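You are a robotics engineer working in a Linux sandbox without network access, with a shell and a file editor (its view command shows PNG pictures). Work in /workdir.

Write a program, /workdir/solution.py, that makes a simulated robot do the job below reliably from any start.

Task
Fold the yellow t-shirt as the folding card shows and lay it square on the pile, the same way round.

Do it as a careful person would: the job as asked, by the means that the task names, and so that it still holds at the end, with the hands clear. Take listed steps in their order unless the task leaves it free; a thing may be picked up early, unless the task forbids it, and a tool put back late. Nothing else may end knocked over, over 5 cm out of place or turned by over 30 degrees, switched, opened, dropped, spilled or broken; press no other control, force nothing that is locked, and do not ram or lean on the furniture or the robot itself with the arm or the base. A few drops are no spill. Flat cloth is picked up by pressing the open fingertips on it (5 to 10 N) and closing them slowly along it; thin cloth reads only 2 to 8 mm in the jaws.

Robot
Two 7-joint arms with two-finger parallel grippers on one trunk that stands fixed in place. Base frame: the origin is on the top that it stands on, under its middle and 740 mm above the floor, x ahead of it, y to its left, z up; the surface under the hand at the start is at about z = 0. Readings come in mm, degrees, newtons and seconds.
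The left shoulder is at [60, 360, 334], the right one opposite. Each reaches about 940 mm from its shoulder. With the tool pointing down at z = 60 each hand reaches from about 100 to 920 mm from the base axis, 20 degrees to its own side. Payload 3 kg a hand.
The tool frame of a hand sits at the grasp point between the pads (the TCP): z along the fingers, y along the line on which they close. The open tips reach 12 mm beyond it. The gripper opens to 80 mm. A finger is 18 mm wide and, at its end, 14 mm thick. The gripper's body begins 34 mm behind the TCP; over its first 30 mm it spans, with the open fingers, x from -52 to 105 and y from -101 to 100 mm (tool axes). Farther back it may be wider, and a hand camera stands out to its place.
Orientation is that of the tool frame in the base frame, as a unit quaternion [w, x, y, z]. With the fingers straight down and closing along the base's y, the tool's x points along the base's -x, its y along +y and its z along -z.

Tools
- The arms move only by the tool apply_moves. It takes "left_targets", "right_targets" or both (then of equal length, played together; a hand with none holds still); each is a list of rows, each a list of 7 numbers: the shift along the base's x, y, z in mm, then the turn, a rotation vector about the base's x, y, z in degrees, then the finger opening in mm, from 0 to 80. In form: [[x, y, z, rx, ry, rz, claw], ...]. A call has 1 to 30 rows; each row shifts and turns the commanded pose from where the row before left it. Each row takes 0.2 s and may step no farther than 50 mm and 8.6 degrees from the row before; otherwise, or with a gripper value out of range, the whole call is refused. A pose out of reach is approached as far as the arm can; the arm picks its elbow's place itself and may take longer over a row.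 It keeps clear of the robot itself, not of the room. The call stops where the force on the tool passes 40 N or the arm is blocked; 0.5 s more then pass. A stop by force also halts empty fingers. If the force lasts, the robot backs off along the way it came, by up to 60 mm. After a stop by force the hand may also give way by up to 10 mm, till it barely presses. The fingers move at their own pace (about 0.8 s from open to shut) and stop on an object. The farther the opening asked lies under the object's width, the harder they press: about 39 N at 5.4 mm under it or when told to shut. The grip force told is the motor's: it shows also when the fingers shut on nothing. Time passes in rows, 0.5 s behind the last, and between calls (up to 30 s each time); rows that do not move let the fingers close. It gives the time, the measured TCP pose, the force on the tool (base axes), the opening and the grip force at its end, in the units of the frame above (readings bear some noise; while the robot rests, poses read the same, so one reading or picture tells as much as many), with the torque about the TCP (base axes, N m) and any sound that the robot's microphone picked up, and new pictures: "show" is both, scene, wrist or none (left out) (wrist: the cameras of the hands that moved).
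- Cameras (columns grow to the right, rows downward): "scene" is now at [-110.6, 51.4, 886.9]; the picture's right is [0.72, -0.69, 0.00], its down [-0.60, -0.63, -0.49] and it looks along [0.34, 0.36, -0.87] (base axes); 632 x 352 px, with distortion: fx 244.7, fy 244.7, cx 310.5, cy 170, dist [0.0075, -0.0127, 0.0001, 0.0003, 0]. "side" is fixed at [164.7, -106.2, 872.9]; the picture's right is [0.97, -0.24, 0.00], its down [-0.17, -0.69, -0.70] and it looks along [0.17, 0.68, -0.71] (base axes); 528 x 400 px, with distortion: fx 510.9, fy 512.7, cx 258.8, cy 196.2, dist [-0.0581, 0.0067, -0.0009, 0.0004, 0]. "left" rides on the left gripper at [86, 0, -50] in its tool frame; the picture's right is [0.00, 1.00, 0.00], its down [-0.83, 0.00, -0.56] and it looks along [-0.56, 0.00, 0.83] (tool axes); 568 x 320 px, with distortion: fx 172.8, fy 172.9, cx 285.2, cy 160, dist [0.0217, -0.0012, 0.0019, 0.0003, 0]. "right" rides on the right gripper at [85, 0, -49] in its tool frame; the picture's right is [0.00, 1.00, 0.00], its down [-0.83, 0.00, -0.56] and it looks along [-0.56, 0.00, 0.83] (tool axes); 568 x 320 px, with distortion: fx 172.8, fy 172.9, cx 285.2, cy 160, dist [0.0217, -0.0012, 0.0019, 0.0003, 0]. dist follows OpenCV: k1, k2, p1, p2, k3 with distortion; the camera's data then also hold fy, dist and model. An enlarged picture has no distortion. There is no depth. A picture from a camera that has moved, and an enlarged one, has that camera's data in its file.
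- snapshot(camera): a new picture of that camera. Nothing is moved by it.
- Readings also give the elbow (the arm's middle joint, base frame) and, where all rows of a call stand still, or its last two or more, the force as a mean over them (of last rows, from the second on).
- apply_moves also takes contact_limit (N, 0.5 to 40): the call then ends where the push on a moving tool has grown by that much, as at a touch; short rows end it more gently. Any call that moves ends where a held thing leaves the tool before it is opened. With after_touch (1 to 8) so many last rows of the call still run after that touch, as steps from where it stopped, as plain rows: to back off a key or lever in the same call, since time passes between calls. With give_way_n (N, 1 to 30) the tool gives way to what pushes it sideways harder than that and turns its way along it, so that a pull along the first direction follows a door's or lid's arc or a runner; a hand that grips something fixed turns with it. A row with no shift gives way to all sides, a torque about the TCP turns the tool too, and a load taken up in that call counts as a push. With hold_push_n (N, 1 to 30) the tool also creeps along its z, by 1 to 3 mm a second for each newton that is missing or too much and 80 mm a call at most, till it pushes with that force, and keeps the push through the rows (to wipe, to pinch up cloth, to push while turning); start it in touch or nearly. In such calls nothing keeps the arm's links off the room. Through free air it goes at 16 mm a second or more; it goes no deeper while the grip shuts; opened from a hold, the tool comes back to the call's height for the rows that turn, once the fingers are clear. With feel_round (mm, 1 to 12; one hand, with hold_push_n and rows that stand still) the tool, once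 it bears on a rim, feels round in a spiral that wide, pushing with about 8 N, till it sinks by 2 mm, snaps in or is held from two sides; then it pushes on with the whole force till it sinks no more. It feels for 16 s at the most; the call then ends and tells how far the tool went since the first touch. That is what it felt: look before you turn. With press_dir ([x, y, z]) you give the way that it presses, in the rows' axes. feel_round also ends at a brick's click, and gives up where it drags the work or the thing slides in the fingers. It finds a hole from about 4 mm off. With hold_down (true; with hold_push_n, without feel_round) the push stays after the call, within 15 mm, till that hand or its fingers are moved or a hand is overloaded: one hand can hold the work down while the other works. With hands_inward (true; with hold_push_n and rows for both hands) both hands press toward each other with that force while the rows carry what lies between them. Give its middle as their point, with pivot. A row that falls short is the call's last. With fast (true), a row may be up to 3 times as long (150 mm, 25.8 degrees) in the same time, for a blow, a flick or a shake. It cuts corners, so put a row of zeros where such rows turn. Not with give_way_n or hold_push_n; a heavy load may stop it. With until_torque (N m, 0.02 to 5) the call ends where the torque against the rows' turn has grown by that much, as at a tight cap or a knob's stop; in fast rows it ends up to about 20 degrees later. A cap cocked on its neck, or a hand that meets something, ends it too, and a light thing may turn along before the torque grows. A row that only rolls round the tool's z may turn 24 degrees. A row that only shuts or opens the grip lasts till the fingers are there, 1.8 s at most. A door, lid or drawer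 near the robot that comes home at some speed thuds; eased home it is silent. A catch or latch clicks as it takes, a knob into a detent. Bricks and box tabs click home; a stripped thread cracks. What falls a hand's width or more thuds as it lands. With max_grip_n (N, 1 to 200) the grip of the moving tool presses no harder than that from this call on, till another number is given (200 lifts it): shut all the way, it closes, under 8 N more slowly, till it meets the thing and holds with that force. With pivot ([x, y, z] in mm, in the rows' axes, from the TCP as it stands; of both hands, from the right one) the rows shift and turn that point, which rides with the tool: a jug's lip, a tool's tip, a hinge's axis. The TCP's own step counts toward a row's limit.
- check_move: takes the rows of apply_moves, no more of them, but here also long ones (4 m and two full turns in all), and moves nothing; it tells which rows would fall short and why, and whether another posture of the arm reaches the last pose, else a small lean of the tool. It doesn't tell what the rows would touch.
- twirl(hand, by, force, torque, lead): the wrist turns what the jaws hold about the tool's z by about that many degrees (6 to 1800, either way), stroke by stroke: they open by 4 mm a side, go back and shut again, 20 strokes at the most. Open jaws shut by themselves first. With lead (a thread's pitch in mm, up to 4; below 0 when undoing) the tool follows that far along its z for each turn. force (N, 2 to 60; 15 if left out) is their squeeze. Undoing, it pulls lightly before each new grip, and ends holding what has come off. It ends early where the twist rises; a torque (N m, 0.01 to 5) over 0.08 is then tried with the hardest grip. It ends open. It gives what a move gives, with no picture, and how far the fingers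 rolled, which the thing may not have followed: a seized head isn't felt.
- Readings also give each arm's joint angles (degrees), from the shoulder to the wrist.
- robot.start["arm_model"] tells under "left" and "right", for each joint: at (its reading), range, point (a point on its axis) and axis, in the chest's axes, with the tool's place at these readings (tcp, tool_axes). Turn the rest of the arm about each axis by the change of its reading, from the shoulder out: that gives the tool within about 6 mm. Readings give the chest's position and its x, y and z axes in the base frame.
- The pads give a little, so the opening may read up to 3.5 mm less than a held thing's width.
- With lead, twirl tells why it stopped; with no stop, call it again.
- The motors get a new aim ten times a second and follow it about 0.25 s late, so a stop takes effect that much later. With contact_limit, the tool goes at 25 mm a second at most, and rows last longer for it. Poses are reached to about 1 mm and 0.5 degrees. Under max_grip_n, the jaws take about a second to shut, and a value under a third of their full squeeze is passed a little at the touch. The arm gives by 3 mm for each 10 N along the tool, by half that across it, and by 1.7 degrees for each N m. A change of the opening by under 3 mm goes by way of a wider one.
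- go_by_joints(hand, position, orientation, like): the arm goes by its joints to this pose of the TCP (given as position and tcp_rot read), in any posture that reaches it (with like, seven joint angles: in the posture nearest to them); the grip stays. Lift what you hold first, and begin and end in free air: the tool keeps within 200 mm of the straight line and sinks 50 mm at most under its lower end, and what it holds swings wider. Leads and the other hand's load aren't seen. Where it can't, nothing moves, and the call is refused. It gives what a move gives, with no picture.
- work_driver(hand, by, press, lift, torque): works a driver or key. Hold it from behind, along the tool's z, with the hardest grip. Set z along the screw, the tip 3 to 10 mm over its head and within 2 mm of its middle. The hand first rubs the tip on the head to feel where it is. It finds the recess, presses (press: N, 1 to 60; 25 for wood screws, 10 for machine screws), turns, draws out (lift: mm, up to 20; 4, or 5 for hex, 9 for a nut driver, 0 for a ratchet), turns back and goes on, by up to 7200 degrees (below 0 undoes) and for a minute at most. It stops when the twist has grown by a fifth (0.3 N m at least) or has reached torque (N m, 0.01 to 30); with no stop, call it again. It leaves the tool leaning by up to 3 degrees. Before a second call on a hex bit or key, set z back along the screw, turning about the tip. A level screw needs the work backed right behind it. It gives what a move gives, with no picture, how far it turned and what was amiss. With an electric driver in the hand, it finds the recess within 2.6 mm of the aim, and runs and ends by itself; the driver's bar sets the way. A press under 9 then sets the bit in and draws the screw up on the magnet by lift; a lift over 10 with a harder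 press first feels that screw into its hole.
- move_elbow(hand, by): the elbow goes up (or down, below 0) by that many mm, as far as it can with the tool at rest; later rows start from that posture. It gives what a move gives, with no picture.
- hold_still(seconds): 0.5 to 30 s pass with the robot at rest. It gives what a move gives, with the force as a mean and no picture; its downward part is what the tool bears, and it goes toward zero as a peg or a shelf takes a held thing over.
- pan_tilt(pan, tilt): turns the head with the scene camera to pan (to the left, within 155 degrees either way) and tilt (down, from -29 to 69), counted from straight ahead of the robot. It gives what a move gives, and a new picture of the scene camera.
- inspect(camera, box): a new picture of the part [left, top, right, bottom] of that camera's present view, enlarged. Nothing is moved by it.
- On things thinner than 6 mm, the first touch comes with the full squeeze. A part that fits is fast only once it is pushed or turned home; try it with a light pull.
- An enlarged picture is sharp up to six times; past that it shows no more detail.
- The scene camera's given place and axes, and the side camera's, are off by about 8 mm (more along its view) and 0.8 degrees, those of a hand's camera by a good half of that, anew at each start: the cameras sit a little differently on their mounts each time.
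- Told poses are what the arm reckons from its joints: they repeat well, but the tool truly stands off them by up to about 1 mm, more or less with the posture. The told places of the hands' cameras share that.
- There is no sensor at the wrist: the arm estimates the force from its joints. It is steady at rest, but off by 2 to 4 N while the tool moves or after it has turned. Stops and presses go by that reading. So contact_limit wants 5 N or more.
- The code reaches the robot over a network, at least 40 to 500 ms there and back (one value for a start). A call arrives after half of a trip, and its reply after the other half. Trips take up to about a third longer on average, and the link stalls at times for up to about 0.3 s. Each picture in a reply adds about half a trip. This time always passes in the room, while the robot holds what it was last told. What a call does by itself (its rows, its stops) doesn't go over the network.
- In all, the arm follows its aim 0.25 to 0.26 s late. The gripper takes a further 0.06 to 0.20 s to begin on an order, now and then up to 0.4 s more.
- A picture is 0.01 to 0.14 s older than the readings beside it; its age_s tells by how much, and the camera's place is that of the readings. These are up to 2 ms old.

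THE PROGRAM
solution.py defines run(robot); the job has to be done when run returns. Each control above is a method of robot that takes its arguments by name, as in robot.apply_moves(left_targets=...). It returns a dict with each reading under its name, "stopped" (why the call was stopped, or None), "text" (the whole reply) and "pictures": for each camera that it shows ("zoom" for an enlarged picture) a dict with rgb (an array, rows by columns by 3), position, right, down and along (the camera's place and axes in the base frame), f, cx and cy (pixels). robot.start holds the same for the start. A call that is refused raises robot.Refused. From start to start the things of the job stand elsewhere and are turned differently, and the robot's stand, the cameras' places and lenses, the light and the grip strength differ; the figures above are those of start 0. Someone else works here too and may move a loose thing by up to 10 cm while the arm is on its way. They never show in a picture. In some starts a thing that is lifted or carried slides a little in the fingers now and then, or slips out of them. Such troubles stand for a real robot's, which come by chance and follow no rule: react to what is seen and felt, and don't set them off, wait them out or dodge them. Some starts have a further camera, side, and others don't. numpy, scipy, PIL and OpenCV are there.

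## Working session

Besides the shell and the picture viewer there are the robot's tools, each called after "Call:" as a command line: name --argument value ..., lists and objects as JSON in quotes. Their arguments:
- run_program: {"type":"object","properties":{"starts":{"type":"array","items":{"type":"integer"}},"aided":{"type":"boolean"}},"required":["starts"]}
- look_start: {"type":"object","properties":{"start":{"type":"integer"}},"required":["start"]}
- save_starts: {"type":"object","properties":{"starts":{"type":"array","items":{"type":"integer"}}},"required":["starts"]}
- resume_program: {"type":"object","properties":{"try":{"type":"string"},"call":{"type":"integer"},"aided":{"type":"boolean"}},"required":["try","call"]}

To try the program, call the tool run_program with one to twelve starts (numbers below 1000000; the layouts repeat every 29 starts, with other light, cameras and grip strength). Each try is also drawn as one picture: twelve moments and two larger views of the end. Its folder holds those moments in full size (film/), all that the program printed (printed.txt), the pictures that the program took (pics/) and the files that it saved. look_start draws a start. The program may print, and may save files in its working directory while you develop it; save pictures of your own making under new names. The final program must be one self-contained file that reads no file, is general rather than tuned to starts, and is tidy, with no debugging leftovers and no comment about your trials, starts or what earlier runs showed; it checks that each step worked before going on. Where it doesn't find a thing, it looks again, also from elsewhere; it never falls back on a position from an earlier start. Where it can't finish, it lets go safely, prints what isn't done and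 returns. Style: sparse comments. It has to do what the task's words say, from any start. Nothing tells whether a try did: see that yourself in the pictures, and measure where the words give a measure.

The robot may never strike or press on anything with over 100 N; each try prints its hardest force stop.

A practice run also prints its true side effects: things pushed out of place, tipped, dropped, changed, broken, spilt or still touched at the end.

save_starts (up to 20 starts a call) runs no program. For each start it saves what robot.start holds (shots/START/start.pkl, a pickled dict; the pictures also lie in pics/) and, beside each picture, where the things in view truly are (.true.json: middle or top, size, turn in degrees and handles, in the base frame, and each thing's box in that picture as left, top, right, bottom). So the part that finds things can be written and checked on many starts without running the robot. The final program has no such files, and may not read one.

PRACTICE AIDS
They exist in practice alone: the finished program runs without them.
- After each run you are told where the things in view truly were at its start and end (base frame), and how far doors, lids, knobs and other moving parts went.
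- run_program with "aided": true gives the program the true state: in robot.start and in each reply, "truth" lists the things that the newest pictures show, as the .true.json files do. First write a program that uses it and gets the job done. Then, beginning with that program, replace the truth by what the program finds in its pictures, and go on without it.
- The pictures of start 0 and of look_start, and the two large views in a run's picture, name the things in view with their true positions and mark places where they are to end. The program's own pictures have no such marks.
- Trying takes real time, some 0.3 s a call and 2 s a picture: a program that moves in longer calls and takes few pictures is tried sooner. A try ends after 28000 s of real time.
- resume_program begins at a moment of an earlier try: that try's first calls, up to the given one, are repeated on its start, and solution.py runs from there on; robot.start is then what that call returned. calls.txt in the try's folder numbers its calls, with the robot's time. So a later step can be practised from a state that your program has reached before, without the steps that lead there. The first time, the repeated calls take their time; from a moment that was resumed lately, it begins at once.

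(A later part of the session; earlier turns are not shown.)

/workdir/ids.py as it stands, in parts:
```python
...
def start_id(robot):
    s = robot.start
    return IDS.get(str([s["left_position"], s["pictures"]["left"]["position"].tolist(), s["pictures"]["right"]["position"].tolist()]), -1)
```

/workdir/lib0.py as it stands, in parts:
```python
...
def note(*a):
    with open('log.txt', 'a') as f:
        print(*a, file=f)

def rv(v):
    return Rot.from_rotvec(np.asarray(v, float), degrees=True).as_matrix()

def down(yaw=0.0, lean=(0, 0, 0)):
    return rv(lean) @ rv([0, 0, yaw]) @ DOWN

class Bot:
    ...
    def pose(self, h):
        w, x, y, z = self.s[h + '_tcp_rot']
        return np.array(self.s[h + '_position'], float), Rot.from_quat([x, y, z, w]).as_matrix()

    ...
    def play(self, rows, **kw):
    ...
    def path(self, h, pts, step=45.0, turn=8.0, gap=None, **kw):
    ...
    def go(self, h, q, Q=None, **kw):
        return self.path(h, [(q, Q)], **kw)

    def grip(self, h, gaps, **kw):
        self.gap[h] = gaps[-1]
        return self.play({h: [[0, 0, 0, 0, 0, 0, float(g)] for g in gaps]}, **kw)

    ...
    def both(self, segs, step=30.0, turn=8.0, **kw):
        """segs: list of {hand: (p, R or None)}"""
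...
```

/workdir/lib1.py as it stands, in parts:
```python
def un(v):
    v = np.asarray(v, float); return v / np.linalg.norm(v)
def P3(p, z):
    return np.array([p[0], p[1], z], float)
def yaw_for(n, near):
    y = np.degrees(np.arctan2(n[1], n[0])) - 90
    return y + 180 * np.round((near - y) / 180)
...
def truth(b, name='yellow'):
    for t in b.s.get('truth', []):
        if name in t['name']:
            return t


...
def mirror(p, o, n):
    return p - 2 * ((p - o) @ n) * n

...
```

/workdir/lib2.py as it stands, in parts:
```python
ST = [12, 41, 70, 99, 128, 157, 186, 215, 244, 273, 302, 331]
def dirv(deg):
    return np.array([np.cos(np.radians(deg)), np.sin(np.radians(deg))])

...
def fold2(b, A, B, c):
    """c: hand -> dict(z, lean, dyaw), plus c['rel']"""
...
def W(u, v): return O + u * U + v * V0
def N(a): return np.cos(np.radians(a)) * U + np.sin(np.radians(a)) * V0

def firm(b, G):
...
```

View /workdir/pics/s.png

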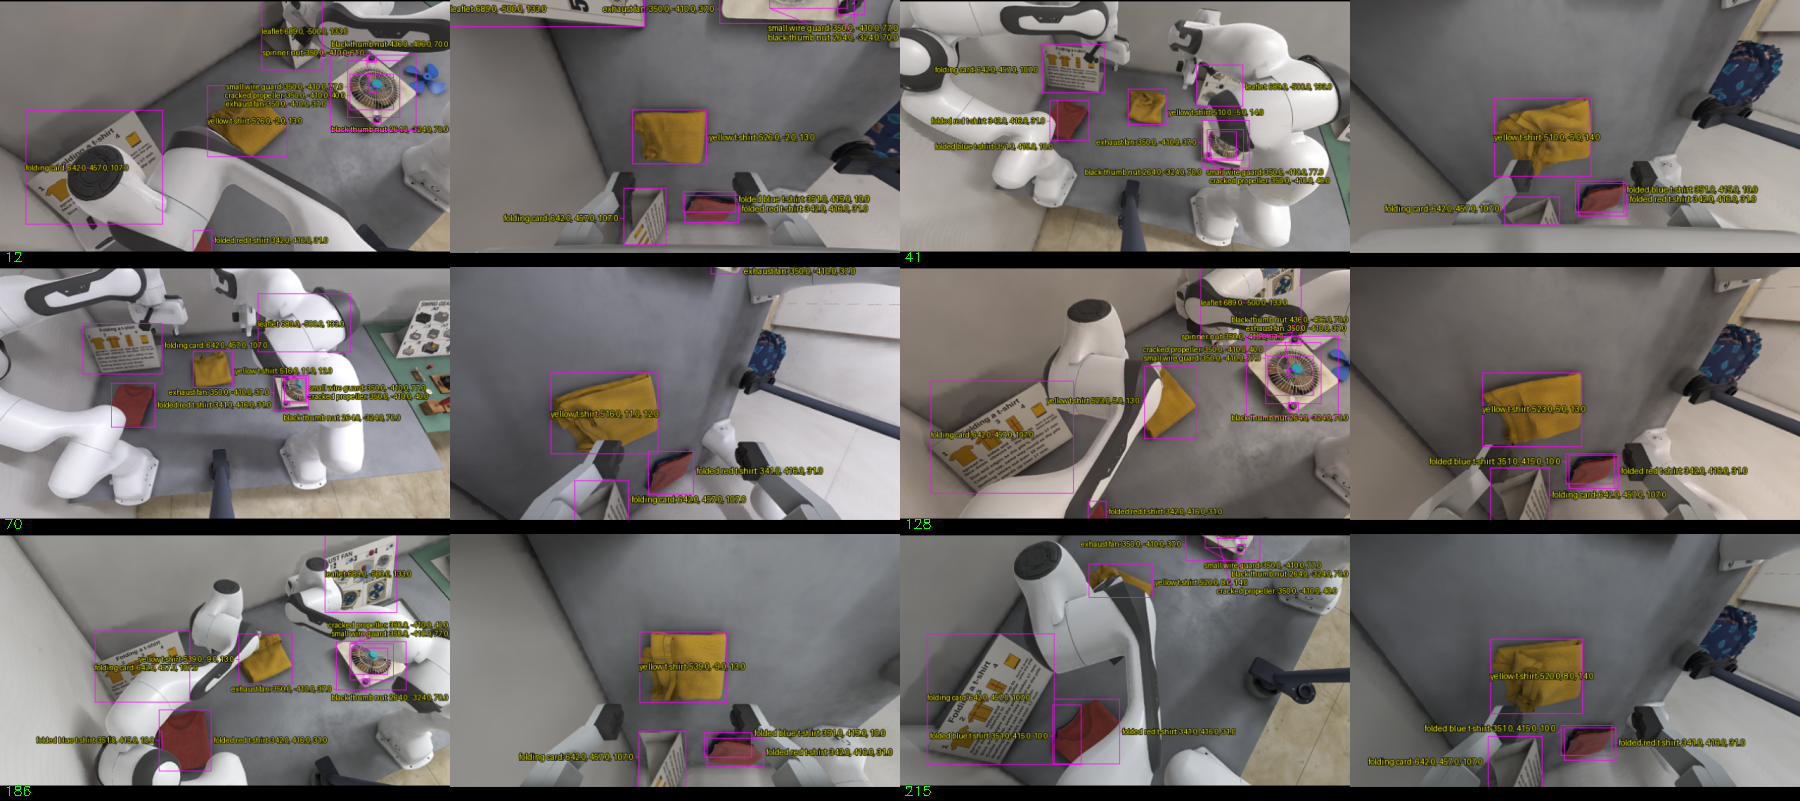

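```bash
cd /workdir; cat > lib3.py <<'E'

BASE = {'left': np.array([60., 360]), 'right': np.array([60., -360])}
PARK = {'left': [470, 300, 380], 'right': [470, -320, 380]}
def quat(R):
    x, y, z, w = Rot.from_matrix(R).as_quat(); return [float(w), float(x), float(y), float(z)]
def jump(b, h, p, yaw=0, lean=(0, 0, 0)):
    d = np.array(p[:2]) - BASE[h]; az = np.degrees(np.arctan2(d[1], d[0]))
    like = [-az * S[h], 0, 0, 120, 0, 60, (yaw - az) * S[h]]
    try:
        b.s = b.r.go_by_joints(hand=h, position=[float(v) for v in p], orientation=quat(down(yaw, lean)), like=[float(v) for v in like])
        if b.s['stopped']: note('   !!jump', h, b.s['stopped'][:100], b.s[h + '_elbow'])
    except b.r.Refused as e:
        note('   !!refused', h, str(e)[:150]); b.go(h, p, down(yaw, lean))

def park(b, hands=H):
    hs = [h for h in hands if np.linalg.norm(b.pose(h)[0] - PARK[h]) > 20]
    if not hs: return
    up = {}
    for h in hs:
        p, R = b.pose(h); d = p[:2] - BASE[h]; r = np.linalg.norm(d)
        q = BASE[h] + d / r * np.clip(r, 340, 600) + [0, 25 * S[h]]
        up[h] = (P3(q, max(p[2], 200)), None)
    b.both([{h: (P3(b.pose(h)[0], max(b.pose(h)[0][2], 110)), None) for h in hs}, up], step=45)
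    for h in hs: jump(b, h, PARK[h])

def peek(b, tag, h='left', y=0, x=500):
    p = b.pose(h)[0]
    if p[2] < 150: b.path(h, [(P3(p, 110), None), (P3(p * .7 + np.array([x, y, 0]) * .3, 200), None)])
    jump(b, h, [x, y, 400], 0, [0, 25, 0])
    b.grip(h, [80])
    r = b.r.inspect(camera=h, box=[170, 25, 400, 225])
    b.s['truth'] = r.get('truth'); t = truth(b)
    if t: note(tag, b.s['clock'], {k: t[k] for k in ('own_corners', 'neck', 'top_z')})
    return t

def pinch2(b, G):
    C = {h: g['e'] + g['n'] * (g['gap'] / 2 - g['depth']) for h, g in G.items()}
    R = {h: rv(np.array([-g['n'][1], g['n'][0], 0]) * g.get('lean', 0)) @ down(g['yaw']) for h, g in G.items()}
    for h in G: b.gap[h] = G[h]['gap']
    z = {h: G[h].get('z', 19) for h in G}
    segs = [{h: (P3(C[h], z[h] + 45), R[h]) for h in G}, {h: (P3(C[h], z[h]), None) for h in G}]
    if max(np.linalg.norm(b.pose(h)[0][:2] - C[h]) for h in G) > 60:
        out = {h: BASE[h] + un(C[h] - BASE[h]) * max(np.linalg.norm(C[h] - BASE[h]), 380) for h in G}
        if len(G) == 2: out = {h: out[h] + [0, 30 * S[h]] for h in G}
        segs.insert(0, {h: (P3(out[h], z[h] + 190), R[h]) for h in G})
    b.both(segs, step=45)
    b.play({h: [[0] * 6 + [G[h]['gap']]] * 3 for h in G}, hold_push_n=7)
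    k = 3
    rows = {h: [[*(-g['n'] * g['gap'] / 2 / k * g.get('slide', 1)), 0, 0, 0, 0, g['gap'] * (1 - (i + 1) / k)] for i in range(k)] + [[0] * 7] * 2 for h, g in G.items()}
    for h in G: b.gap[h] = 0
    b.play(rows, hold_push_n=7)
    note('  shut', [(b.s[h + '_finger_gap'], b.s[h + '_grasp_force'], b.s[h + '_position'][2]) for h in G])
    return {h: b.pose(h)[0][:2] for h in G}

def sides(b):
    for side in H:
        V = V0 * S[side]; s = S[side]
        G = {side: dict(e=W(346, 252 * s), n=V, yaw=yaw_for(V, 0), depth=36, gap=40)}
        A = firm(b, G)
        B = {h: mirror(A[h], O + 92 * V, V) for h in A}
        fold2(b, A, B, {side: dict(z=55, lean=40, dyaw=0), 'rel': 'plain', 'k': .7})
        t = peek(b, side + ' sleeve', side)
        k = np.array(t['own_corners'][0 if side == 'left' else 1][:2])
        n = N(120 * s); dyaw = -40 * s
        G = {side: dict(e=k + U * 3, n=n, yaw=yaw_for(n, -dyaw / 2), depth=36, gap=40)}
        A = firm(b, G)
        goal = mirror(W(0, 166 * s) + A[side] - k, O + 94 * V, V)
        fold2(b, A, {side: goal}, {side: dict(z=45, lean=32, dyaw=dyaw), 'rel': 'plain', 'k': .6})
        t = peek(b, side + ' hem', side)
        park(b, [side])
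    return t

def outline(b, h='right'):
    """yellow pixels of the last zoom on the plane z"""
    p = b.r.inspect(camera=h, box=[170, 25, 400, 225])['pictures']['zoom']
    im = p['rgb'].astype(float); m = (im[..., 0] > 1.7 * im[..., 2] + 10) & (im[..., 1] > .55 * im[..., 0]) & (im[..., 0] > 50)
    import cv2
    n, lab, st, _ = cv2.connectedComponentsWithStats(m.astype(np.uint8)); m = lab == 1 + np.argmax(st[1:, 4])
    v, u = np.nonzero(m)
    d = np.outer((u - p['cx']) / p['f'], p['right']) + np.outer((v - p['cy']) / p['f'], p['down']) + p['along']
    return (p['position'] + d * ((10 - p['position'][2]) / d[:, 2:3]))[:, :2]
E
cat > e10.py <<'E'

def run(robot):
    global O, U, V0
    b = Bot(robot)
    i = ST.index(start_id(robot))
    park(b)
    c = [dict(f='sh', t='side', d=40), dict(f='sh', t='side', d=55), dict(f='sh', t='crease', d=40), dict(f='sh', t='crease', d=55), dict(f='sh', t='corner', d=55), dict(f='sh', t='side', d=28),
         dict(f='hem', t='side', d=40), dict(f='hem', t='side', d=55), dict(f='hem', t='crease', d=40), dict(f='hem', t='crease', d=55), dict(f='hem', t='collar', d=50), dict(f='hem', t='corner', d=55)][i]
    note(c)
    t = sides(b)
    oc = np.array(t['own_corners'])[:, :2]; neck = np.array(t['neck'][:2])
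    U = dirv(4.1); V0 = dirv(94.1); L = 428; O = neck - U * L
    if c['f'] == 'hem':
        G = {h: dict(e=W(0, S[h] * 76), n=-U, yaw=yaw_for(U, -90 * S[h]), depth=36, gap=44) for h in H}
        A = firm(b, G)
        cc = {h: dict(z=55, lean=25, dyaw=0) for h in A}; cc['rel'] = 'plain'
        fold2(b, A, {h: mirror(A[h], O + U * (L / 2 - 3), U) for h in A}, cc)
    else:
        G = {h: dict(e=W(L, S[h] * 76), n=U, yaw=yaw_for(U, -90 * S[h]), depth=36, gap=44) for h in H}
        A = firm(b, G)
        cc = {h: dict(z=62, lean=[25, 35][i % 2], dyaw=0) for h in A}; cc['rel'] = 'plain'
        fold2(b, A, {h: mirror(A[h], O + U * (L / 2 + 6), U) for h in A}, cc)
    park(b)
    t = peek(b, 'halved')
    P = outline(b, 'left'); u = (P - O) @ U; v = (P - O) @ V0
    u0, u1, v0, v1 = *np.percentile(u, [1, 99]), *np.percentile(v, [1, 99]); um, vm = (u0 + u1) / 2, (v0 + v1) / 2
    note('box', round(u1 - u0), round(v1 - v0))
    flip = c['f'] == 'hem'
    cu = u0 if flip else u1; cn = -U if flip else U
    e, n = {'side': (W(um, v0 if flip else v1), -V0 if flip else V0), 'crease': (W(cu, vm), cn), 'collar': (W(u1, vm), U), 'corner': (W(cu, v1), un(cn + V0))}[c['t']]
    yaw = yaw_for(n, -45)
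    A = firm(b, {'left': dict(e=e, n=n, yaw=yaw, depth=c['d'], gap=c['d'] + 10, lean=8, z=34)})['left']
    b.r.inspect(camera='left', box=[185, 120, 385, 275])
    ext = np.linalg.norm(e - W(um, vm)); pc = np.array([342., 416]); ang = np.degrees(np.arctan2(n[1], n[0]))
    if not flip:
        # drag, leading edge raised
        goal = {'side': 78, 'crease': -12, 'corner': 28}[c['t']]; D = dirv(goal); dy = goal - ang
        end = pc + D * (ext - c['d'] * .8)
        b.path('left', [(P3(A + n * 10, 90), down(yaw)), (P3(end - D * 170, 150), down(yaw + dy))], step=20)
        b.r.snapshot(camera='scene')
        b.path('left', [(P3(end - D * 40, 120), None), (P3(end, 80), None)], step=15)
    else:
        goal = {'side': 78, 'crease': -12, 'collar': -12, 'corner': 28}[c['t']]; D = dirv(goal); dy = (goal + 180 - ang + 180) % 360 - 180
        if yaw + dy > 100: dy -= 360
        if yaw + dy < -200: dy += 360
        end = pc + D * (ext - c['d'] * .8); hgt = 2 * ext - c['d'] * .8 + 54; ax = np.array([-D[1], D[0], 0])
        b.path('left', [(P3(A - n * 20, 90), down(yaw)), (P3(A - n * ext, hgt - 20), None), (P3(pc * .6 + A * .4, hgt + 40), down(yaw + dy / 2)), (P3(pc - D * (ext - 10), hgt + 20), down(yaw + dy))], step=25)
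        b.r.snapshot(camera='scene')
        b.path('left', [(P3(pc - D * (ext - 15), hgt - 15), None), (P3(pc, hgt / 2 + 65), down(yaw + dy, ax * 10)), (P3(end, 105), down(yaw + dy, ax * (15 if c['t'] == 'side' else 30)))], step=18)
    b.grip('left', [80, 80])
    b.go('left', b.pose('left')[0] + [0, 0, 70])
    t = peek(b, 'placed', 'left', y=400, x=440)
E
cat lib0.py ids.py lib1.py lib2.py lib3.py e10.py > solution.py; python3 -c "import solution"
```

```text
(no output)
```

Call:
run_program --starts '[12,41,70,99,128,157,186,215,244,273,302,331]' --aided true

```text
start 12: the program ran to its end; ended at 120 s after 72 calls; force stops 0; side effects: none; picture: runs/016_start12/film.png
truly, at the start (base frame, mm): yellow t-shirt middle [436.0, 0.0, 2.0], its own corners (two of the hem, then the upper outer ends) [[193.0, 150.0, 2.0], [217.0, -182.0, 2.0], [568.0, -243.0, 3.0], [533.0, 260.0, 3.0]], the middle of its top edge [639.0, 15.0, 2.0], 100% lying open; folding card middle [642.0, 457.0, 107.0], turned -88.0 degrees; leaflet middle [689.0, -500.0, 133.0], turned -90.0 degrees; small wire guard middle [350.0, -410.0, 77.0], turned -90.0 degrees; folded red t-shirt middle [342.0, 416.0, 31.0], turned -102.0 degrees; black thumb nut middle [436.0, -496.0, 70.0], turned -90.0 degrees; spinner nut middle [350.0, -410.0, 61.0], turned -90.0 degrees; folded blue t-shirt middle [351.0, 415.0, 10.0], turned -105.0 degrees; cracked propeller middle [350.0, -410.0, 40.0], turned -70.0 degrees; exhaust fan middle [350.0, -410.0, 37.0], turned -90.0 degrees; black thumb nut middle [264.0, -324.0, 70.0], turned -90.0 degrees
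truly, at the end (base frame, mm): yellow t-shirt middle [319.0, 264.0, 25.0], its own corners (two of the hem, then the upper outer ends) [[198.0, 219.0, 13.0], [244.0, 156.0, 17.0], [321.0, 271.0, 4.0], [311.0, 269.0, 5.0]], the middle of its top edge [248.0, 294.0, 10.0], 30% lying open; small wire guard middle [350.0, -410.0, 77.0], turned -90.0 degrees; spinner nut middle [350.0, -410.0, 61.0], turned -90.0 degrees; black thumb nut middle [436.0, -496.0, 70.0], turned -90.0 degrees; black thumb nut middle [264.0, -324.0, 70.0], turned -90.0 degrees; cracked propeller middle [350.0, -410.0, 40.0], turned -70.0 degrees; exhaust fan middle [350.0, -410.0, 37.0], turned -90.0 degrees; folded red t-shirt middle [342.0, 416.0, 31.0], turned -102.0 degrees; folding card middle [642.0, 457.0, 107.0], turned -88.0 degrees; folded blue t-shirt middle [351.0, 415.0, 10.0], turned -105.0 degrees; leaflet middle [689.0, -500.0, 133.0], turned -90.0 degrees

start 41: the program ran to its end; ended at 131 s after 72 calls; force stops 0; side effects: none; picture: runs/016_start41/film.png
truly, at the start (base frame, mm): yellow t-shirt middle [436.0, 0.0, 2.0], its own corners (two of the hem, then the upper outer ends) [[193.0, 150.0, 2.0], [217.0, -182.0, 2.0], [568.0, -243.0, 3.0], [533.0, 260.0, 3.0]], the middle of its top edge [639.0, 15.0, 2.0], 100% lying open; leaflet middle [689.0, -500.0, 133.0], turned -90.0 degrees; folding card middle [642.0, 457.0, 107.0], turned -88.0 degrees; black thumb nut middle [436.0, -496.0, 70.0], turned -90.0 degrees; small wire guard middle [350.0, -410.0, 77.0], turned -90.0 degrees; folded red t-shirt middle [342.0, 416.0, 31.0], turned -102.0 degrees; cracked propeller middle [350.0, -410.0, 40.0], turned -70.0 degrees; exhaust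 fan middle [350.0, -410.0, 37.0], turned -90.0 degrees; folded blue t-shirt middle [351.0, 415.0, 10.0], turned -105.0 degrees; black thumb nut middle [264.0, -324.0, 70.0], turned -90.0 degrees
truly, at the end (base frame, mm): yellow t-shirt middle [343.0, 385.0, 52.0], its own corners (two of the hem, then the upper outer ends) [[249.0, 472.0, 53.0], [221.0, 325.0, 12.0], [339.0, 346.0, 47.0], [329.0, 344.0, 64.0]], the middle of its top edge [255.0, 424.0, 52.0], 26% lying open; small wire guard middle [350.0, -410.0, 77.0], turned -90.0 degrees; black thumb nut middle [436.0, -496.0, 70.0], turned -90.0 degrees; black thumb nut middle [264.0, -324.0, 70.0], turned -90.0 degrees; cracked propeller middle [350.0, -410.0, 40.0], turned -70.0 degrees; exhaust fan middle [350.0, -410.0, 37.0], turned -90.0 degrees; folded red t-shirt middle [342.0, 416.0, 31.0], turned -102.0 degrees; folding card middle [642.0, 457.0, 107.0], turned -88.0 degrees; folded blue t-shirt middle [351.0, 415.0, 10.0], turned -105.0 degrees; leaflet middle [689.0, -500.0, 133.0], turned -90.0 degrees

start 70: the program ran to its end; ended at 141 s after 72 calls; force stops 0; side effects: none; picture: runs/016_start70/film.png
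truly, at the start (base frame, mm): yellow t-shirt middle [436.0, 1.0, 2.0], its own corners (two of the hem, then the upper outer ends) [[193.0, 150.0, 2.0], [217.0, -182.0, 2.0], [568.0, -243.0, 3.0], [533.0, 260.0, 3.0]], the middle of its top edge [639.0, 15.0, 2.0], 100% lying open; folding card middle [642.0, 457.0, 107.0], turned -88.0 degrees; small wire guard middle [350.0, -410.0, 77.0], turned -90.0 degrees; leaflet middle [689.0, -500.0, 133.0], turned -90.0 degrees; black thumb nut middle [436.0, -496.0, 70.0], turned -90.0 degrees; cracked propeller middle [350.0, -410.0, 40.0], turned -70.0 degrees; exhaust fan middle [350.0, -410.0, 37.0], turned -90.0 degrees; black thumb nut middle [264.0, -324.0, 70.0], turned -90.0 degrees; folded red t-shirt middle [341.0, 416.0, 31.0], turned -102.0 degrees; folded blue t-shirt middle [351.0, 415.0, 10.0], turned -105.0 degrees
truly, at the end (base frame, mm): yellow t-shirt middle [306.0, 246.0, 23.0], its own corners (two of the hem, then the upper outer ends) [[184.0, 204.0, 18.0], [318.0, 86.0, 9.0], [307.0, 266.0, 5.0], [333.0, 268.0, 21.0]], the middle of its top edge [243.0, 182.0, 20.0], 28% lying open; small wire guard middle [350.0, -410.0, 77.0], turned -90.0 degrees; black thumb nut middle [436.0, -496.0, 70.0], turned -90.0 degrees; black thumb nut middle [264.0, -324.0, 70.0], turned -90.0 degrees; cracked propeller middle [350.0, -410.0, 40.0], turned -70.0 degrees; exhaust fan middle [350.0, -410.0, 37.0], turned -90.0 degrees; folded red t-shirt middle [341.0, 416.0, 31.0], turned -102.0 degrees; folding card middle [642.0, 457.0, 107.0], turned -88.0 degrees; folded blue t-shirt middle [351.0, 415.0, 10.0], turned -105.0 degrees; leaflet middle [689.0, -500.0, 133.0], turned -90.0 degrees

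start 99: the program ran to its end; ended at 129 s after 72 calls; force stops 0; side effects: none; picture: runs/016_start99/film.png
truly, at the start (base frame, mm): yellow t-shirt middle [436.0, 0.0, 2.0], its own corners (two of the hem, then the upper outer ends) [[193.0, 150.0, 2.0], [217.0, -182.0, 2.0], [568.0, -243.0, 3.0], [533.0, 260.0, 3.0]], the middle of its top edge [639.0, 15.0, 2.0], 100% lying open; folding card middle [642.0, 457.0, 107.0], turned -88.0 degrees; leaflet middle [689.0, -500.0, 133.0], turned -90.0 degrees; small wire guard middle [350.0, -410.0, 77.0], turned -90.0 degrees; black thumb nut middle [436.0, -496.0, 70.0], turned -90.0 degrees; cracked propeller middle [350.0, -410.0, 40.0], turned -70.0 degrees; exhaust fan middle [350.0, -410.0, 37.0], turned -90.0 degrees; black thumb nut middle [264.0, -324.0, 70.0], turned -90.0 degrees; folded red t-shirt middle [342.0, 416.0, 31.0], turned -102.0 degrees; folded blue t-shirt middle [351.0, 415.0, 10.0], turned -105.0 degrees
truly, at the end (base frame, mm): yellow t-shirt middle [307.0, 251.0, 24.0], its own corners (two of the hem, then the upper outer ends) [[207.0, 209.0, 12.0], [267.0, 150.0, 18.0], [301.0, 270.0, 5.0], [352.0, 229.0, 12.0]], the middle of its top edge [239.0, 210.0, 6.0], 24% lying open; small wire guard middle [350.0, -410.0, 77.0], turned -90.0 degrees; black thumb nut middle [436.0, -496.0, 70.0], turned -90.0 degrees; black thumb nut middle [264.0, -324.0, 70.0], turned -90.0 degrees; cracked propeller middle [350.0, -410.0, 40.0], turned -70.0 degrees; exhaust fan middle [350.0, -410.0, 37.0], turned -90.0 degrees; folded red t-shirt middle [342.0, 416.0, 31.0], turned -102.0 degrees; folding card middle [642.0, 457.0, 107.0], turned -88.0 degrees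; folded blue t-shirt middle [351.0, 415.0, 10.0], turned -105.0 degrees; leaflet middle [689.0, -500.0, 133.0], turned -90.0 degrees

start 128: the program ran to its end; ended at 161 s after 82 calls; force stops 0; side effects: none; picture: runs/016_start128/film.png
truly, at the start (base frame, mm): yellow t-shirt middle [436.0, 0.0, 2.0], its own corners (two of the hem, then the upper outer ends) [[193.0, 150.0, 2.0], [217.0, -182.0, 2.0], [568.0, -243.0, 3.0], [533.0, 260.0, 3.0]], the middle of its top edge [639.0, 15.0, 2.0], 100% lying open; leaflet middle [689.0, -500.0, 133.0], turned -90.0 degrees; folding card middle [642.0, 457.0, 107.0], turned -88.0 degrees; black thumb nut middle [436.0, -496.0, 70.0], turned -90.0 degrees; small wire guard middle [350.0, -410.0, 77.0], turned -90.0 degrees; spinner nut middle [350.0, -410.0, 61.0], turned -90.0 degrees; cracked propeller middle [350.0, -410.0, 40.0], turned -70.0 degrees; exhaust fan middle [350.0, -410.0, 37.0], turned -90.0 degrees; folded red t-shirt middle [342.0, 416.0, 31.0], turned -102.0 degrees; folded blue t-shirt middle [351.0, 415.0, 10.0], turned -105.0 degrees; black thumb nut middle [264.0, -324.0, 70.0], turned -90.0 degrees
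truly, at the end (base frame, mm): yellow t-shirt middle [323.0, 266.0, 19.0], its own corners (two of the hem, then the upper outer ends) [[185.0, 288.0, 18.0], [251.0, 176.0, 19.0], [352.0, 211.0, 9.0], [347.0, 234.0, 20.0]], the middle of its top edge [240.0, 229.0, 6.0], 27% lying open; small wire guard middle [350.0, -410.0, 77.0], turned -90.0 degrees; spinner nut middle [350.0, -410.0, 61.0], turned -90.0 degrees; black thumb nut middle [436.0, -496.0, 70.0], turned -90.0 degrees; black thumb nut middle [264.0, -324.0, 70.0], turned -90.0 degrees; cracked propeller middle [350.0, -410.0, 40.0], turned -70.0 degrees; exhaust fan middle [350.0, -410.0, 37.0], turned -90.0 degrees; folded red t-shirt middle [342.0, 416.0, 31.0], turned -102.0 degrees; folding card middle [642.0, 457.0, 107.0], turned -88.0 degrees; folded blue t-shirt middle [351.0, 415.0, 10.0], turned -105.0 degrees; leaflet middle [689.0, -500.0, 133.0], turned -90.0 degrees

start 157: the program ran to its end; ended at 126 s after 72 calls; force stops 0; side effects: none; picture: runs/016_start157/film.png
truly, at the start (base frame, mm): yellow t-shirt middle [436.0, 0.0, 2.0], its own corners (two of the hem, then the upper outer ends) [[193.0, 150.0, 2.0], [217.0, -182.0, 2.0], [568.0, -243.0, 3.0], [533.0, 260.0, 3.0]], the middle of its top edge [639.0, 15.0, 2.0], 100% lying open; leaflet middle [689.0, -500.0, 133.0], turned -90.0 degrees; folding card middle [642.0, 457.0, 107.0], turned -88.0 degrees; folded red t-shirt middle [342.0, 416.0, 31.0], turned -102.0 degrees; folded blue t-shirt middle [351.0, 415.0, 10.0], turned -105.0 degrees; small wire guard middle [350.0, -410.0, 77.0], turned -90.0 degrees; cracked propeller middle [350.0, -410.0, 40.0], turned -70.0 degrees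; exhaust fan middle [350.0, -410.0, 37.0], turned -90.0 degrees; black thumb nut middle [264.0, -324.0, 70.0], turned -90.0 degrees
truly, at the end (base frame, mm): yellow t-shirt middle [333.0, 347.0, 40.0], its own corners (two of the hem, then the upper outer ends) [[202.0, 276.0, 12.0], [317.0, 164.0, 13.0], [371.0, 231.0, 13.0], [288.0, 375.0, 58.0]], the middle of its top edge [251.0, 426.0, 43.0], 38% lying open; small wire guard middle [350.0, -410.0, 77.0], turned -90.0 degrees; black thumb nut middle [436.0, -496.0, 70.0], turned -90.0 degrees; black thumb nut middle [264.0, -324.0, 70.0], turned -90.0 degrees; cracked propeller middle [350.0, -410.0, 40.0], turned -70.0 degrees; exhaust fan middle [350.0, -410.0, 37.0], turned -90.0 degrees; folded red t-shirt middle [342.0, 416.0, 31.0], turned -102.0 degrees; folding card middle [642.0, 457.0, 107.0], turned -88.0 degrees; folded blue t-shirt middle [351.0, 415.0, 10.0], turned -105.0 degrees; leaflet middle [689.0, -500.0, 133.0], turned -90.0 degrees

start 186: the program ran to its end; ended at 133 s after 72 calls; force stops 0; side effects: none; picture: runs/016_start186/film.png
truly, at the start (base frame, mm): yellow t-shirt middle [436.0, 0.0, 2.0], its own corners (two of the hem, then the upper outer ends) [[193.0, 150.0, 2.0], [217.0, -182.0, 2.0], [568.0, -243.0, 3.0], [533.0, 260.0, 3.0]], the middle of its top edge [639.0, 15.0, 2.0], 100% lying open; folding card middle [642.0, 457.0, 107.0], turned -88.0 degrees; small wire guard middle [350.0, -410.0, 77.0], turned -90.0 degrees; black thumb nut middle [264.0, -324.0, 70.0], turned -90.0 degrees; cracked propeller middle [350.0, -410.0, 40.0], turned -70.0 degrees; black thumb nut middle [436.0, -496.0, 70.0], turned -90.0 degrees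; exhaust fan middle [350.0, -410.0, 37.0], turned -90.0 degrees; folded red t-shirt middle [342.0, 416.0, 31.0], turned -102.0 degrees; folded blue t-shirt middle [351.0, 415.0, 10.0], turned -105.0 degrees; leaflet middle [689.0, -500.0, 133.0], turned -90.0 degrees
truly, at the end (base frame, mm): yellow t-shirt middle [335.0, 383.0, 45.0], its own corners (two of the hem, then the upper outer ends) [[413.0, 284.0, 11.0], [432.0, 489.0, 43.0], [341.0, 367.0, 59.0], [332.0, 271.0, 15.0]], the middle of its top edge [434.0, 358.0, 43.0], 35% lying open; small wire guard middle [350.0, -410.0, 77.0], turned -90.0 degrees; black thumb nut middle [436.0, -496.0, 70.0], turned -90.0 degrees; black thumb nut middle [264.0, -324.0, 70.0], turned -90.0 degrees; cracked propeller middle [350.0, -410.0, 40.0], turned -70.0 degrees; exhaust fan middle [350.0, -410.0, 37.0], turned -90.0 degrees; folded red t-shirt middle [342.0, 416.0, 31.0], turned -102.0 degrees; folding card middle [642.0, 457.0, 107.0], turned -88.0 degrees; folded blue t-shirt middle [351.0, 415.0, 10.0], turned -105.0 degrees; leaflet middle [689.0, -500.0, 133.0], turned -90.0 degrees

start 215: the program ran to its end; ended at 142 s after 82 calls; force stops 0; side effects: none; picture: runs/016_start215/film.png
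truly, at the start (base frame, mm): yellow t-shirt middle [436.0, 1.0, 2.0], its own corners (two of the hem, then the upper outer ends) [[193.0, 150.0, 2.0], [217.0, -182.0, 2.0], [568.0, -243.0, 3.0], [533.0, 260.0, 3.0]], the middle of its top edge [639.0, 15.0, 2.0], 100% lying open; folding card middle [642.0, 457.0, 107.0], turned -88.0 degrees; small wire guard middle [350.0, -410.0, 77.0], turned -90.0 degrees; black thumb nut middle [436.0, -496.0, 70.0], turned -90.0 degrees; leaflet middle [689.0, -500.0, 133.0], turned -90.0 degrees; cracked propeller middle [350.0, -410.0, 40.0], turned -70.0 degrees; exhaust fan middle [350.0, -410.0, 37.0], turned -90.0 degrees; black thumb nut middle [264.0, -324.0, 70.0], turned -90.0 degrees; folded red t-shirt middle [341.0, 416.0, 31.0], turned -102.0 degrees; folded blue t-shirt middle [351.0, 415.0, 10.0], turned -105.0 degrees
truly, at the end (base frame, mm): yellow t-shirt middle [347.0, 379.0, 50.0], its own corners (two of the hem, then the upper outer ends) [[428.0, 287.0, 2.0], [421.0, 478.0, 43.0], [366.0, 397.0, 56.0], [345.0, 266.0, 37.0]], the middle of its top edge [441.0, 351.0, 43.0], 30% lying open; small wire guard middle [350.0, -410.0, 77.0], turned -90.0 degrees; black thumb nut middle [436.0, -496.0, 70.0], turned -90.0 degrees; black thumb nut middle [264.0, -324.0, 70.0], turned -90.0 degrees; cracked propeller middle [350.0, -410.0, 40.0], turned -70.0 degrees; exhaust fan middle [350.0, -410.0, 37.0], turned -90.0 degrees; folded red t-shirt middle [341.0, 416.0, 31.0], turned -102.0 degrees; folding card middle [642.0, 457.0, 107.0], turned -88.0 degrees; folded blue t-shirt middle [351.0, 415.0, 10.0], turned -105.0 degrees; leaflet middle [689.0, -500.0, 133.0], turned -90.0 degrees

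start 244: the program ran to its end; ended at 145 s after 83 calls; force stops 0; side effects: none; picture: runs/016_start244/film.png
truly, at the start (base frame, mm): yellow t-shirt middle [436.0, 0.0, 2.0], its own corners (two of the hem, then the upper outer ends) [[193.0, 150.0, 2.0], [217.0, -182.0, 2.0], [568.0, -243.0, 3.0], [533.0, 260.0, 3.0]], the middle of its top edge [639.0, 15.0, 2.0], 100% lying open; folding card middle [642.0, 457.0, 107.0], turned -88.0 degrees; small wire guard middle [350.0, -410.0, 77.0], turned -90.0 degrees; spinner nut middle [350.0, -410.0, 61.0], turned -90.0 degrees; black thumb nut middle [264.0, -324.0, 70.0], turned -90.0 degrees; folded red t-shirt middle [342.0, 416.0, 31.0], turned -102.0 degrees; cracked propeller middle [350.0, -410.0, 40.0], turned -70.0 degrees; exhaust fan middle [350.0, -410.0, 37.0], turned -90.0 degrees; black thumb nut middle [436.0, -496.0, 70.0], turned -90.0 degrees; folded blue t-shirt middle [351.0, 415.0, 10.0], turned -105.0 degrees; leaflet middle [689.0, -500.0, 133.0], turned -90.0 degrees
truly, at the end (base frame, mm): yellow t-shirt middle [287.0, 370.0, 70.0], its own corners (two of the hem, then the upper outer ends) [[345.0, 420.0, 43.0], [353.0, 350.0, 43.0], [325.0, 365.0, 43.0], [289.0, 311.0, 41.0]], the middle of its top edge [285.0, 319.0, 28.0], 16% lying open; small wire guard middle [350.0, -410.0, 77.0], turned -90.0 degrees; spinner nut middle [350.0, -410.0, 61.0], turned -90.0 degrees; black thumb nut middle [436.0, -496.0, 70.0], turned -90.0 degrees; black thumb nut middle [264.0, -324.0, 70.0], turned -90.0 degrees; cracked propeller middle [350.0, -410.0, 40.0], turned -70.0 degrees; exhaust fan middle [350.0, -410.0, 37.0], turned -90.0 degrees;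 folded red t-shirt middle [342.0, 416.0, 31.0], turned -102.0 degrees; folding card middle [642.0, 457.0, 107.0], turned -88.0 degrees; folded blue t-shirt middle [351.0, 415.0, 10.0], turned -105.0 degrees; leaflet middle [689.0, -500.0, 133.0], turned -90.0 degrees

start 273: the program ran to its end; ended at 141 s after 72 calls; force stops 0; side effects: pressed on wallx+ with the arm or base; picture: runs/016_start273/film.png
truly, at the start (base frame, mm): yellow t-shirt middle [436.0, 0.0, 2.0], its own corners (two of the hem, then the upper outer ends) [[193.0, 150.0, 2.0], [217.0, -182.0, 2.0], [568.0, -243.0, 3.0], [533.0, 260.0, 3.0]], the middle of its top edge [639.0, 15.0, 2.0], 100% lying open; small wire guard middle [350.0, -410.0, 77.0], turned -90.0 degrees; folding card middle [642.0, 457.0, 107.0], turned -88.0 degrees; black thumb nut middle [436.0, -496.0, 70.0], turned -90.0 degrees; leaflet middle [689.0, -500.0, 133.0], turned -90.0 degrees; cracked propeller middle [350.0, -410.0, 40.0], turned -70.0 degrees; exhaust fan middle [350.0, -410.0, 37.0], turned -90.0 degrees; black thumb nut middle [264.0, -324.0, 70.0], turned -90.0 degrees; folded red t-shirt middle [342.0, 416.0, 31.0], turned -102.0 degrees; folded blue t-shirt middle [351.0, 415.0, 10.0], turned -105.0 degrees
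truly, at the end (base frame, mm): yellow t-shirt middle [309.0, 338.0, 59.0], its own corners (two of the hem, then the upper outer ends) [[332.0, 395.0, 43.0], [330.0, 319.0, 21.0], [316.0, 376.0, 55.0], [294.0, 304.0, 25.0]], the middle of its top edge [264.0, 364.0, 43.0], 15% lying open; small wire guard middle [350.0, -410.0, 77.0], turned -90.0 degrees; black thumb nut middle [436.0, -496.0, 70.0], turned -90.0 degrees; black thumb nut middle [264.0, -324.0, 70.0], turned -90.0 degrees; cracked propeller middle [350.0, -410.0, 40.0], turned -70.0 degrees; exhaust fan middle [350.0, -410.0, 37.0], turned -90.0 degrees; folded red t-shirt middle [342.0, 416.0, 31.0], turned -102.0 degrees; folding card middle [642.0, 457.0, 107.0], turned -88.0 degrees; folded blue t-shirt middle [351.0, 415.0, 10.0], turned -105.0 degrees; leaflet middle [689.0, -500.0, 133.0], turned -90.0 degrees

start 302: the program ran to its end; ended at 166 s after 84 calls; force stops 0; side effects: none; picture: runs/016_start302/film.png
truly, at the start (base frame, mm): yellow t-shirt middle [436.0, 0.0, 2.0], its own corners (two of the hem, then the upper outer ends) [[193.0, 150.0, 2.0], [217.0, -182.0, 2.0], [568.0, -243.0, 3.0], [533.0, 260.0, 3.0]], the middle of its top edge [639.0, 15.0, 2.0], 100% lying open; leaflet middle [689.0, -500.0, 133.0], turned -90.0 degrees; black thumb nut middle [436.0, -496.0, 70.0], turned -90.0 degrees; small wire guard middle [350.0, -410.0, 77.0], turned -90.0 degrees; folding card middle [642.0, 457.0, 107.0], turned -88.0 degrees; cracked propeller middle [350.0, -410.0, 40.0], turned -70.0 degrees; exhaust fan middle [350.0, -410.0, 37.0], turned -90.0 degrees; black thumb nut middle [264.0, -324.0, 70.0], turned -90.0 degrees; folded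 red t-shirt middle [342.0, 416.0, 31.0], turned -102.0 degrees; folded blue t-shirt middle [351.0, 415.0, 10.0], turned -105.0 degrees; scrap tray middle [472.0, -650.0, 13.0], turned -90.0 degrees
truly, at the end (base frame, mm): yellow t-shirt middle [493.0, 5.0, 13.0], its own corners (two of the hem, then the upper outer ends) [[571.0, 50.0, 31.0], [601.0, -26.0, 6.0], [518.0, 59.0, 12.0], [513.0, -45.0, 14.0]], the middle of its top edge [609.0, 13.0, 2.0], 28% lying open; small wire guard middle [350.0, -410.0, 77.0], turned -90.0 degrees; black thumb nut middle [436.0, -496.0, 70.0], turned -90.0 degrees; black thumb nut middle [264.0, -324.0, 70.0], turned -90.0 degrees; cracked propeller middle [350.0, -410.0, 40.0], turned -70.0 degrees; exhaust fan middle [350.0, -410.0, 37.0], turned -90.0 degrees; folded red t-shirt middle [342.0, 416.0, 31.0], turned -102.0 degrees; folding card middle [642.0, 457.0, 107.0], turned -88.0 degrees; folded blue t-shirt middle [351.0, 415.0, 10.0], turned -105.0 degrees; leaflet middle [689.0, -500.0, 133.0], turned -90.0 degrees

start 331: the program ran to its end; ended at 146 s after 73 calls; force stops 0; side effects: pressed on wallx+ with the arm or base; picture: runs/016_start331/film.png
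truly, at the start (base frame, mm): yellow t-shirt middle [436.0, 0.0, 2.0], its own corners (two of the hem, then the upper outer ends) [[193.0, 150.0, 2.0], [217.0, -182.0, 2.0], [568.0, -243.0, 3.0], [533.0, 260.0, 3.0]], the middle of its top edge [639.0, 15.0, 2.0], 100% lying open; leaflet middle [689.0, -500.0, 133.0], turned -90.0 degrees; folding card middle [642.0, 457.0, 107.0], turned -88.0 degrees; black thumb nut middle [436.0, -496.0, 70.0], turned -90.0 degrees; small wire guard middle [350.0, -410.0, 77.0], turned -90.0 degrees; cracked propeller middle [350.0, -410.0, 40.0], turned -70.0 degrees; exhaust fan middle [350.0, -410.0, 37.0], turned -90.0 degrees; folded red t-shirt middle [342.0, 416.0, 31.0], turned -102.0 degrees; folded blue t-shirt middle [351.0, 415.0, 10.0], turned -105.0 degrees; black thumb nut middle [264.0, -324.0, 70.0], turned -90.0 degrees
truly, at the end (base frame, mm): yellow t-shirt middle [240.0, 345.0, 44.0], its own corners (two of the hem, then the upper outer ends) [[237.0, 465.0, 2.0], [240.0, 361.0, 43.0], [292.0, 269.0, 3.0], [269.0, 322.0, 28.0]], the middle of its top edge [205.0, 348.0, 2.0], 19% lying open; small wire guard middle [350.0, -410.0, 77.0], turned -90.0 degrees; black thumb nut middle [436.0, -496.0, 70.0], turned -90.0 degrees; black thumb nut middle [264.0, -324.0, 70.0], turned -90.0 degrees; cracked propeller middle [350.0, -410.0, 40.0], turned -70.0 degrees; exhaust fan middle [350.0, -410.0, 37.0], turned -90.0 degrees; folded red t-shirt middle [342.0, 416.0, 31.0], turned -102.0 degrees; folding card middle [642.0, 457.0, 107.0], turned -88.0 degrees; folded blue t-shirt middle [351.0, 415.0, 10.0], turned -105.0 degrees; leaflet middle [689.0, -500.0, 133.0], turned -90.0 degrees
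```

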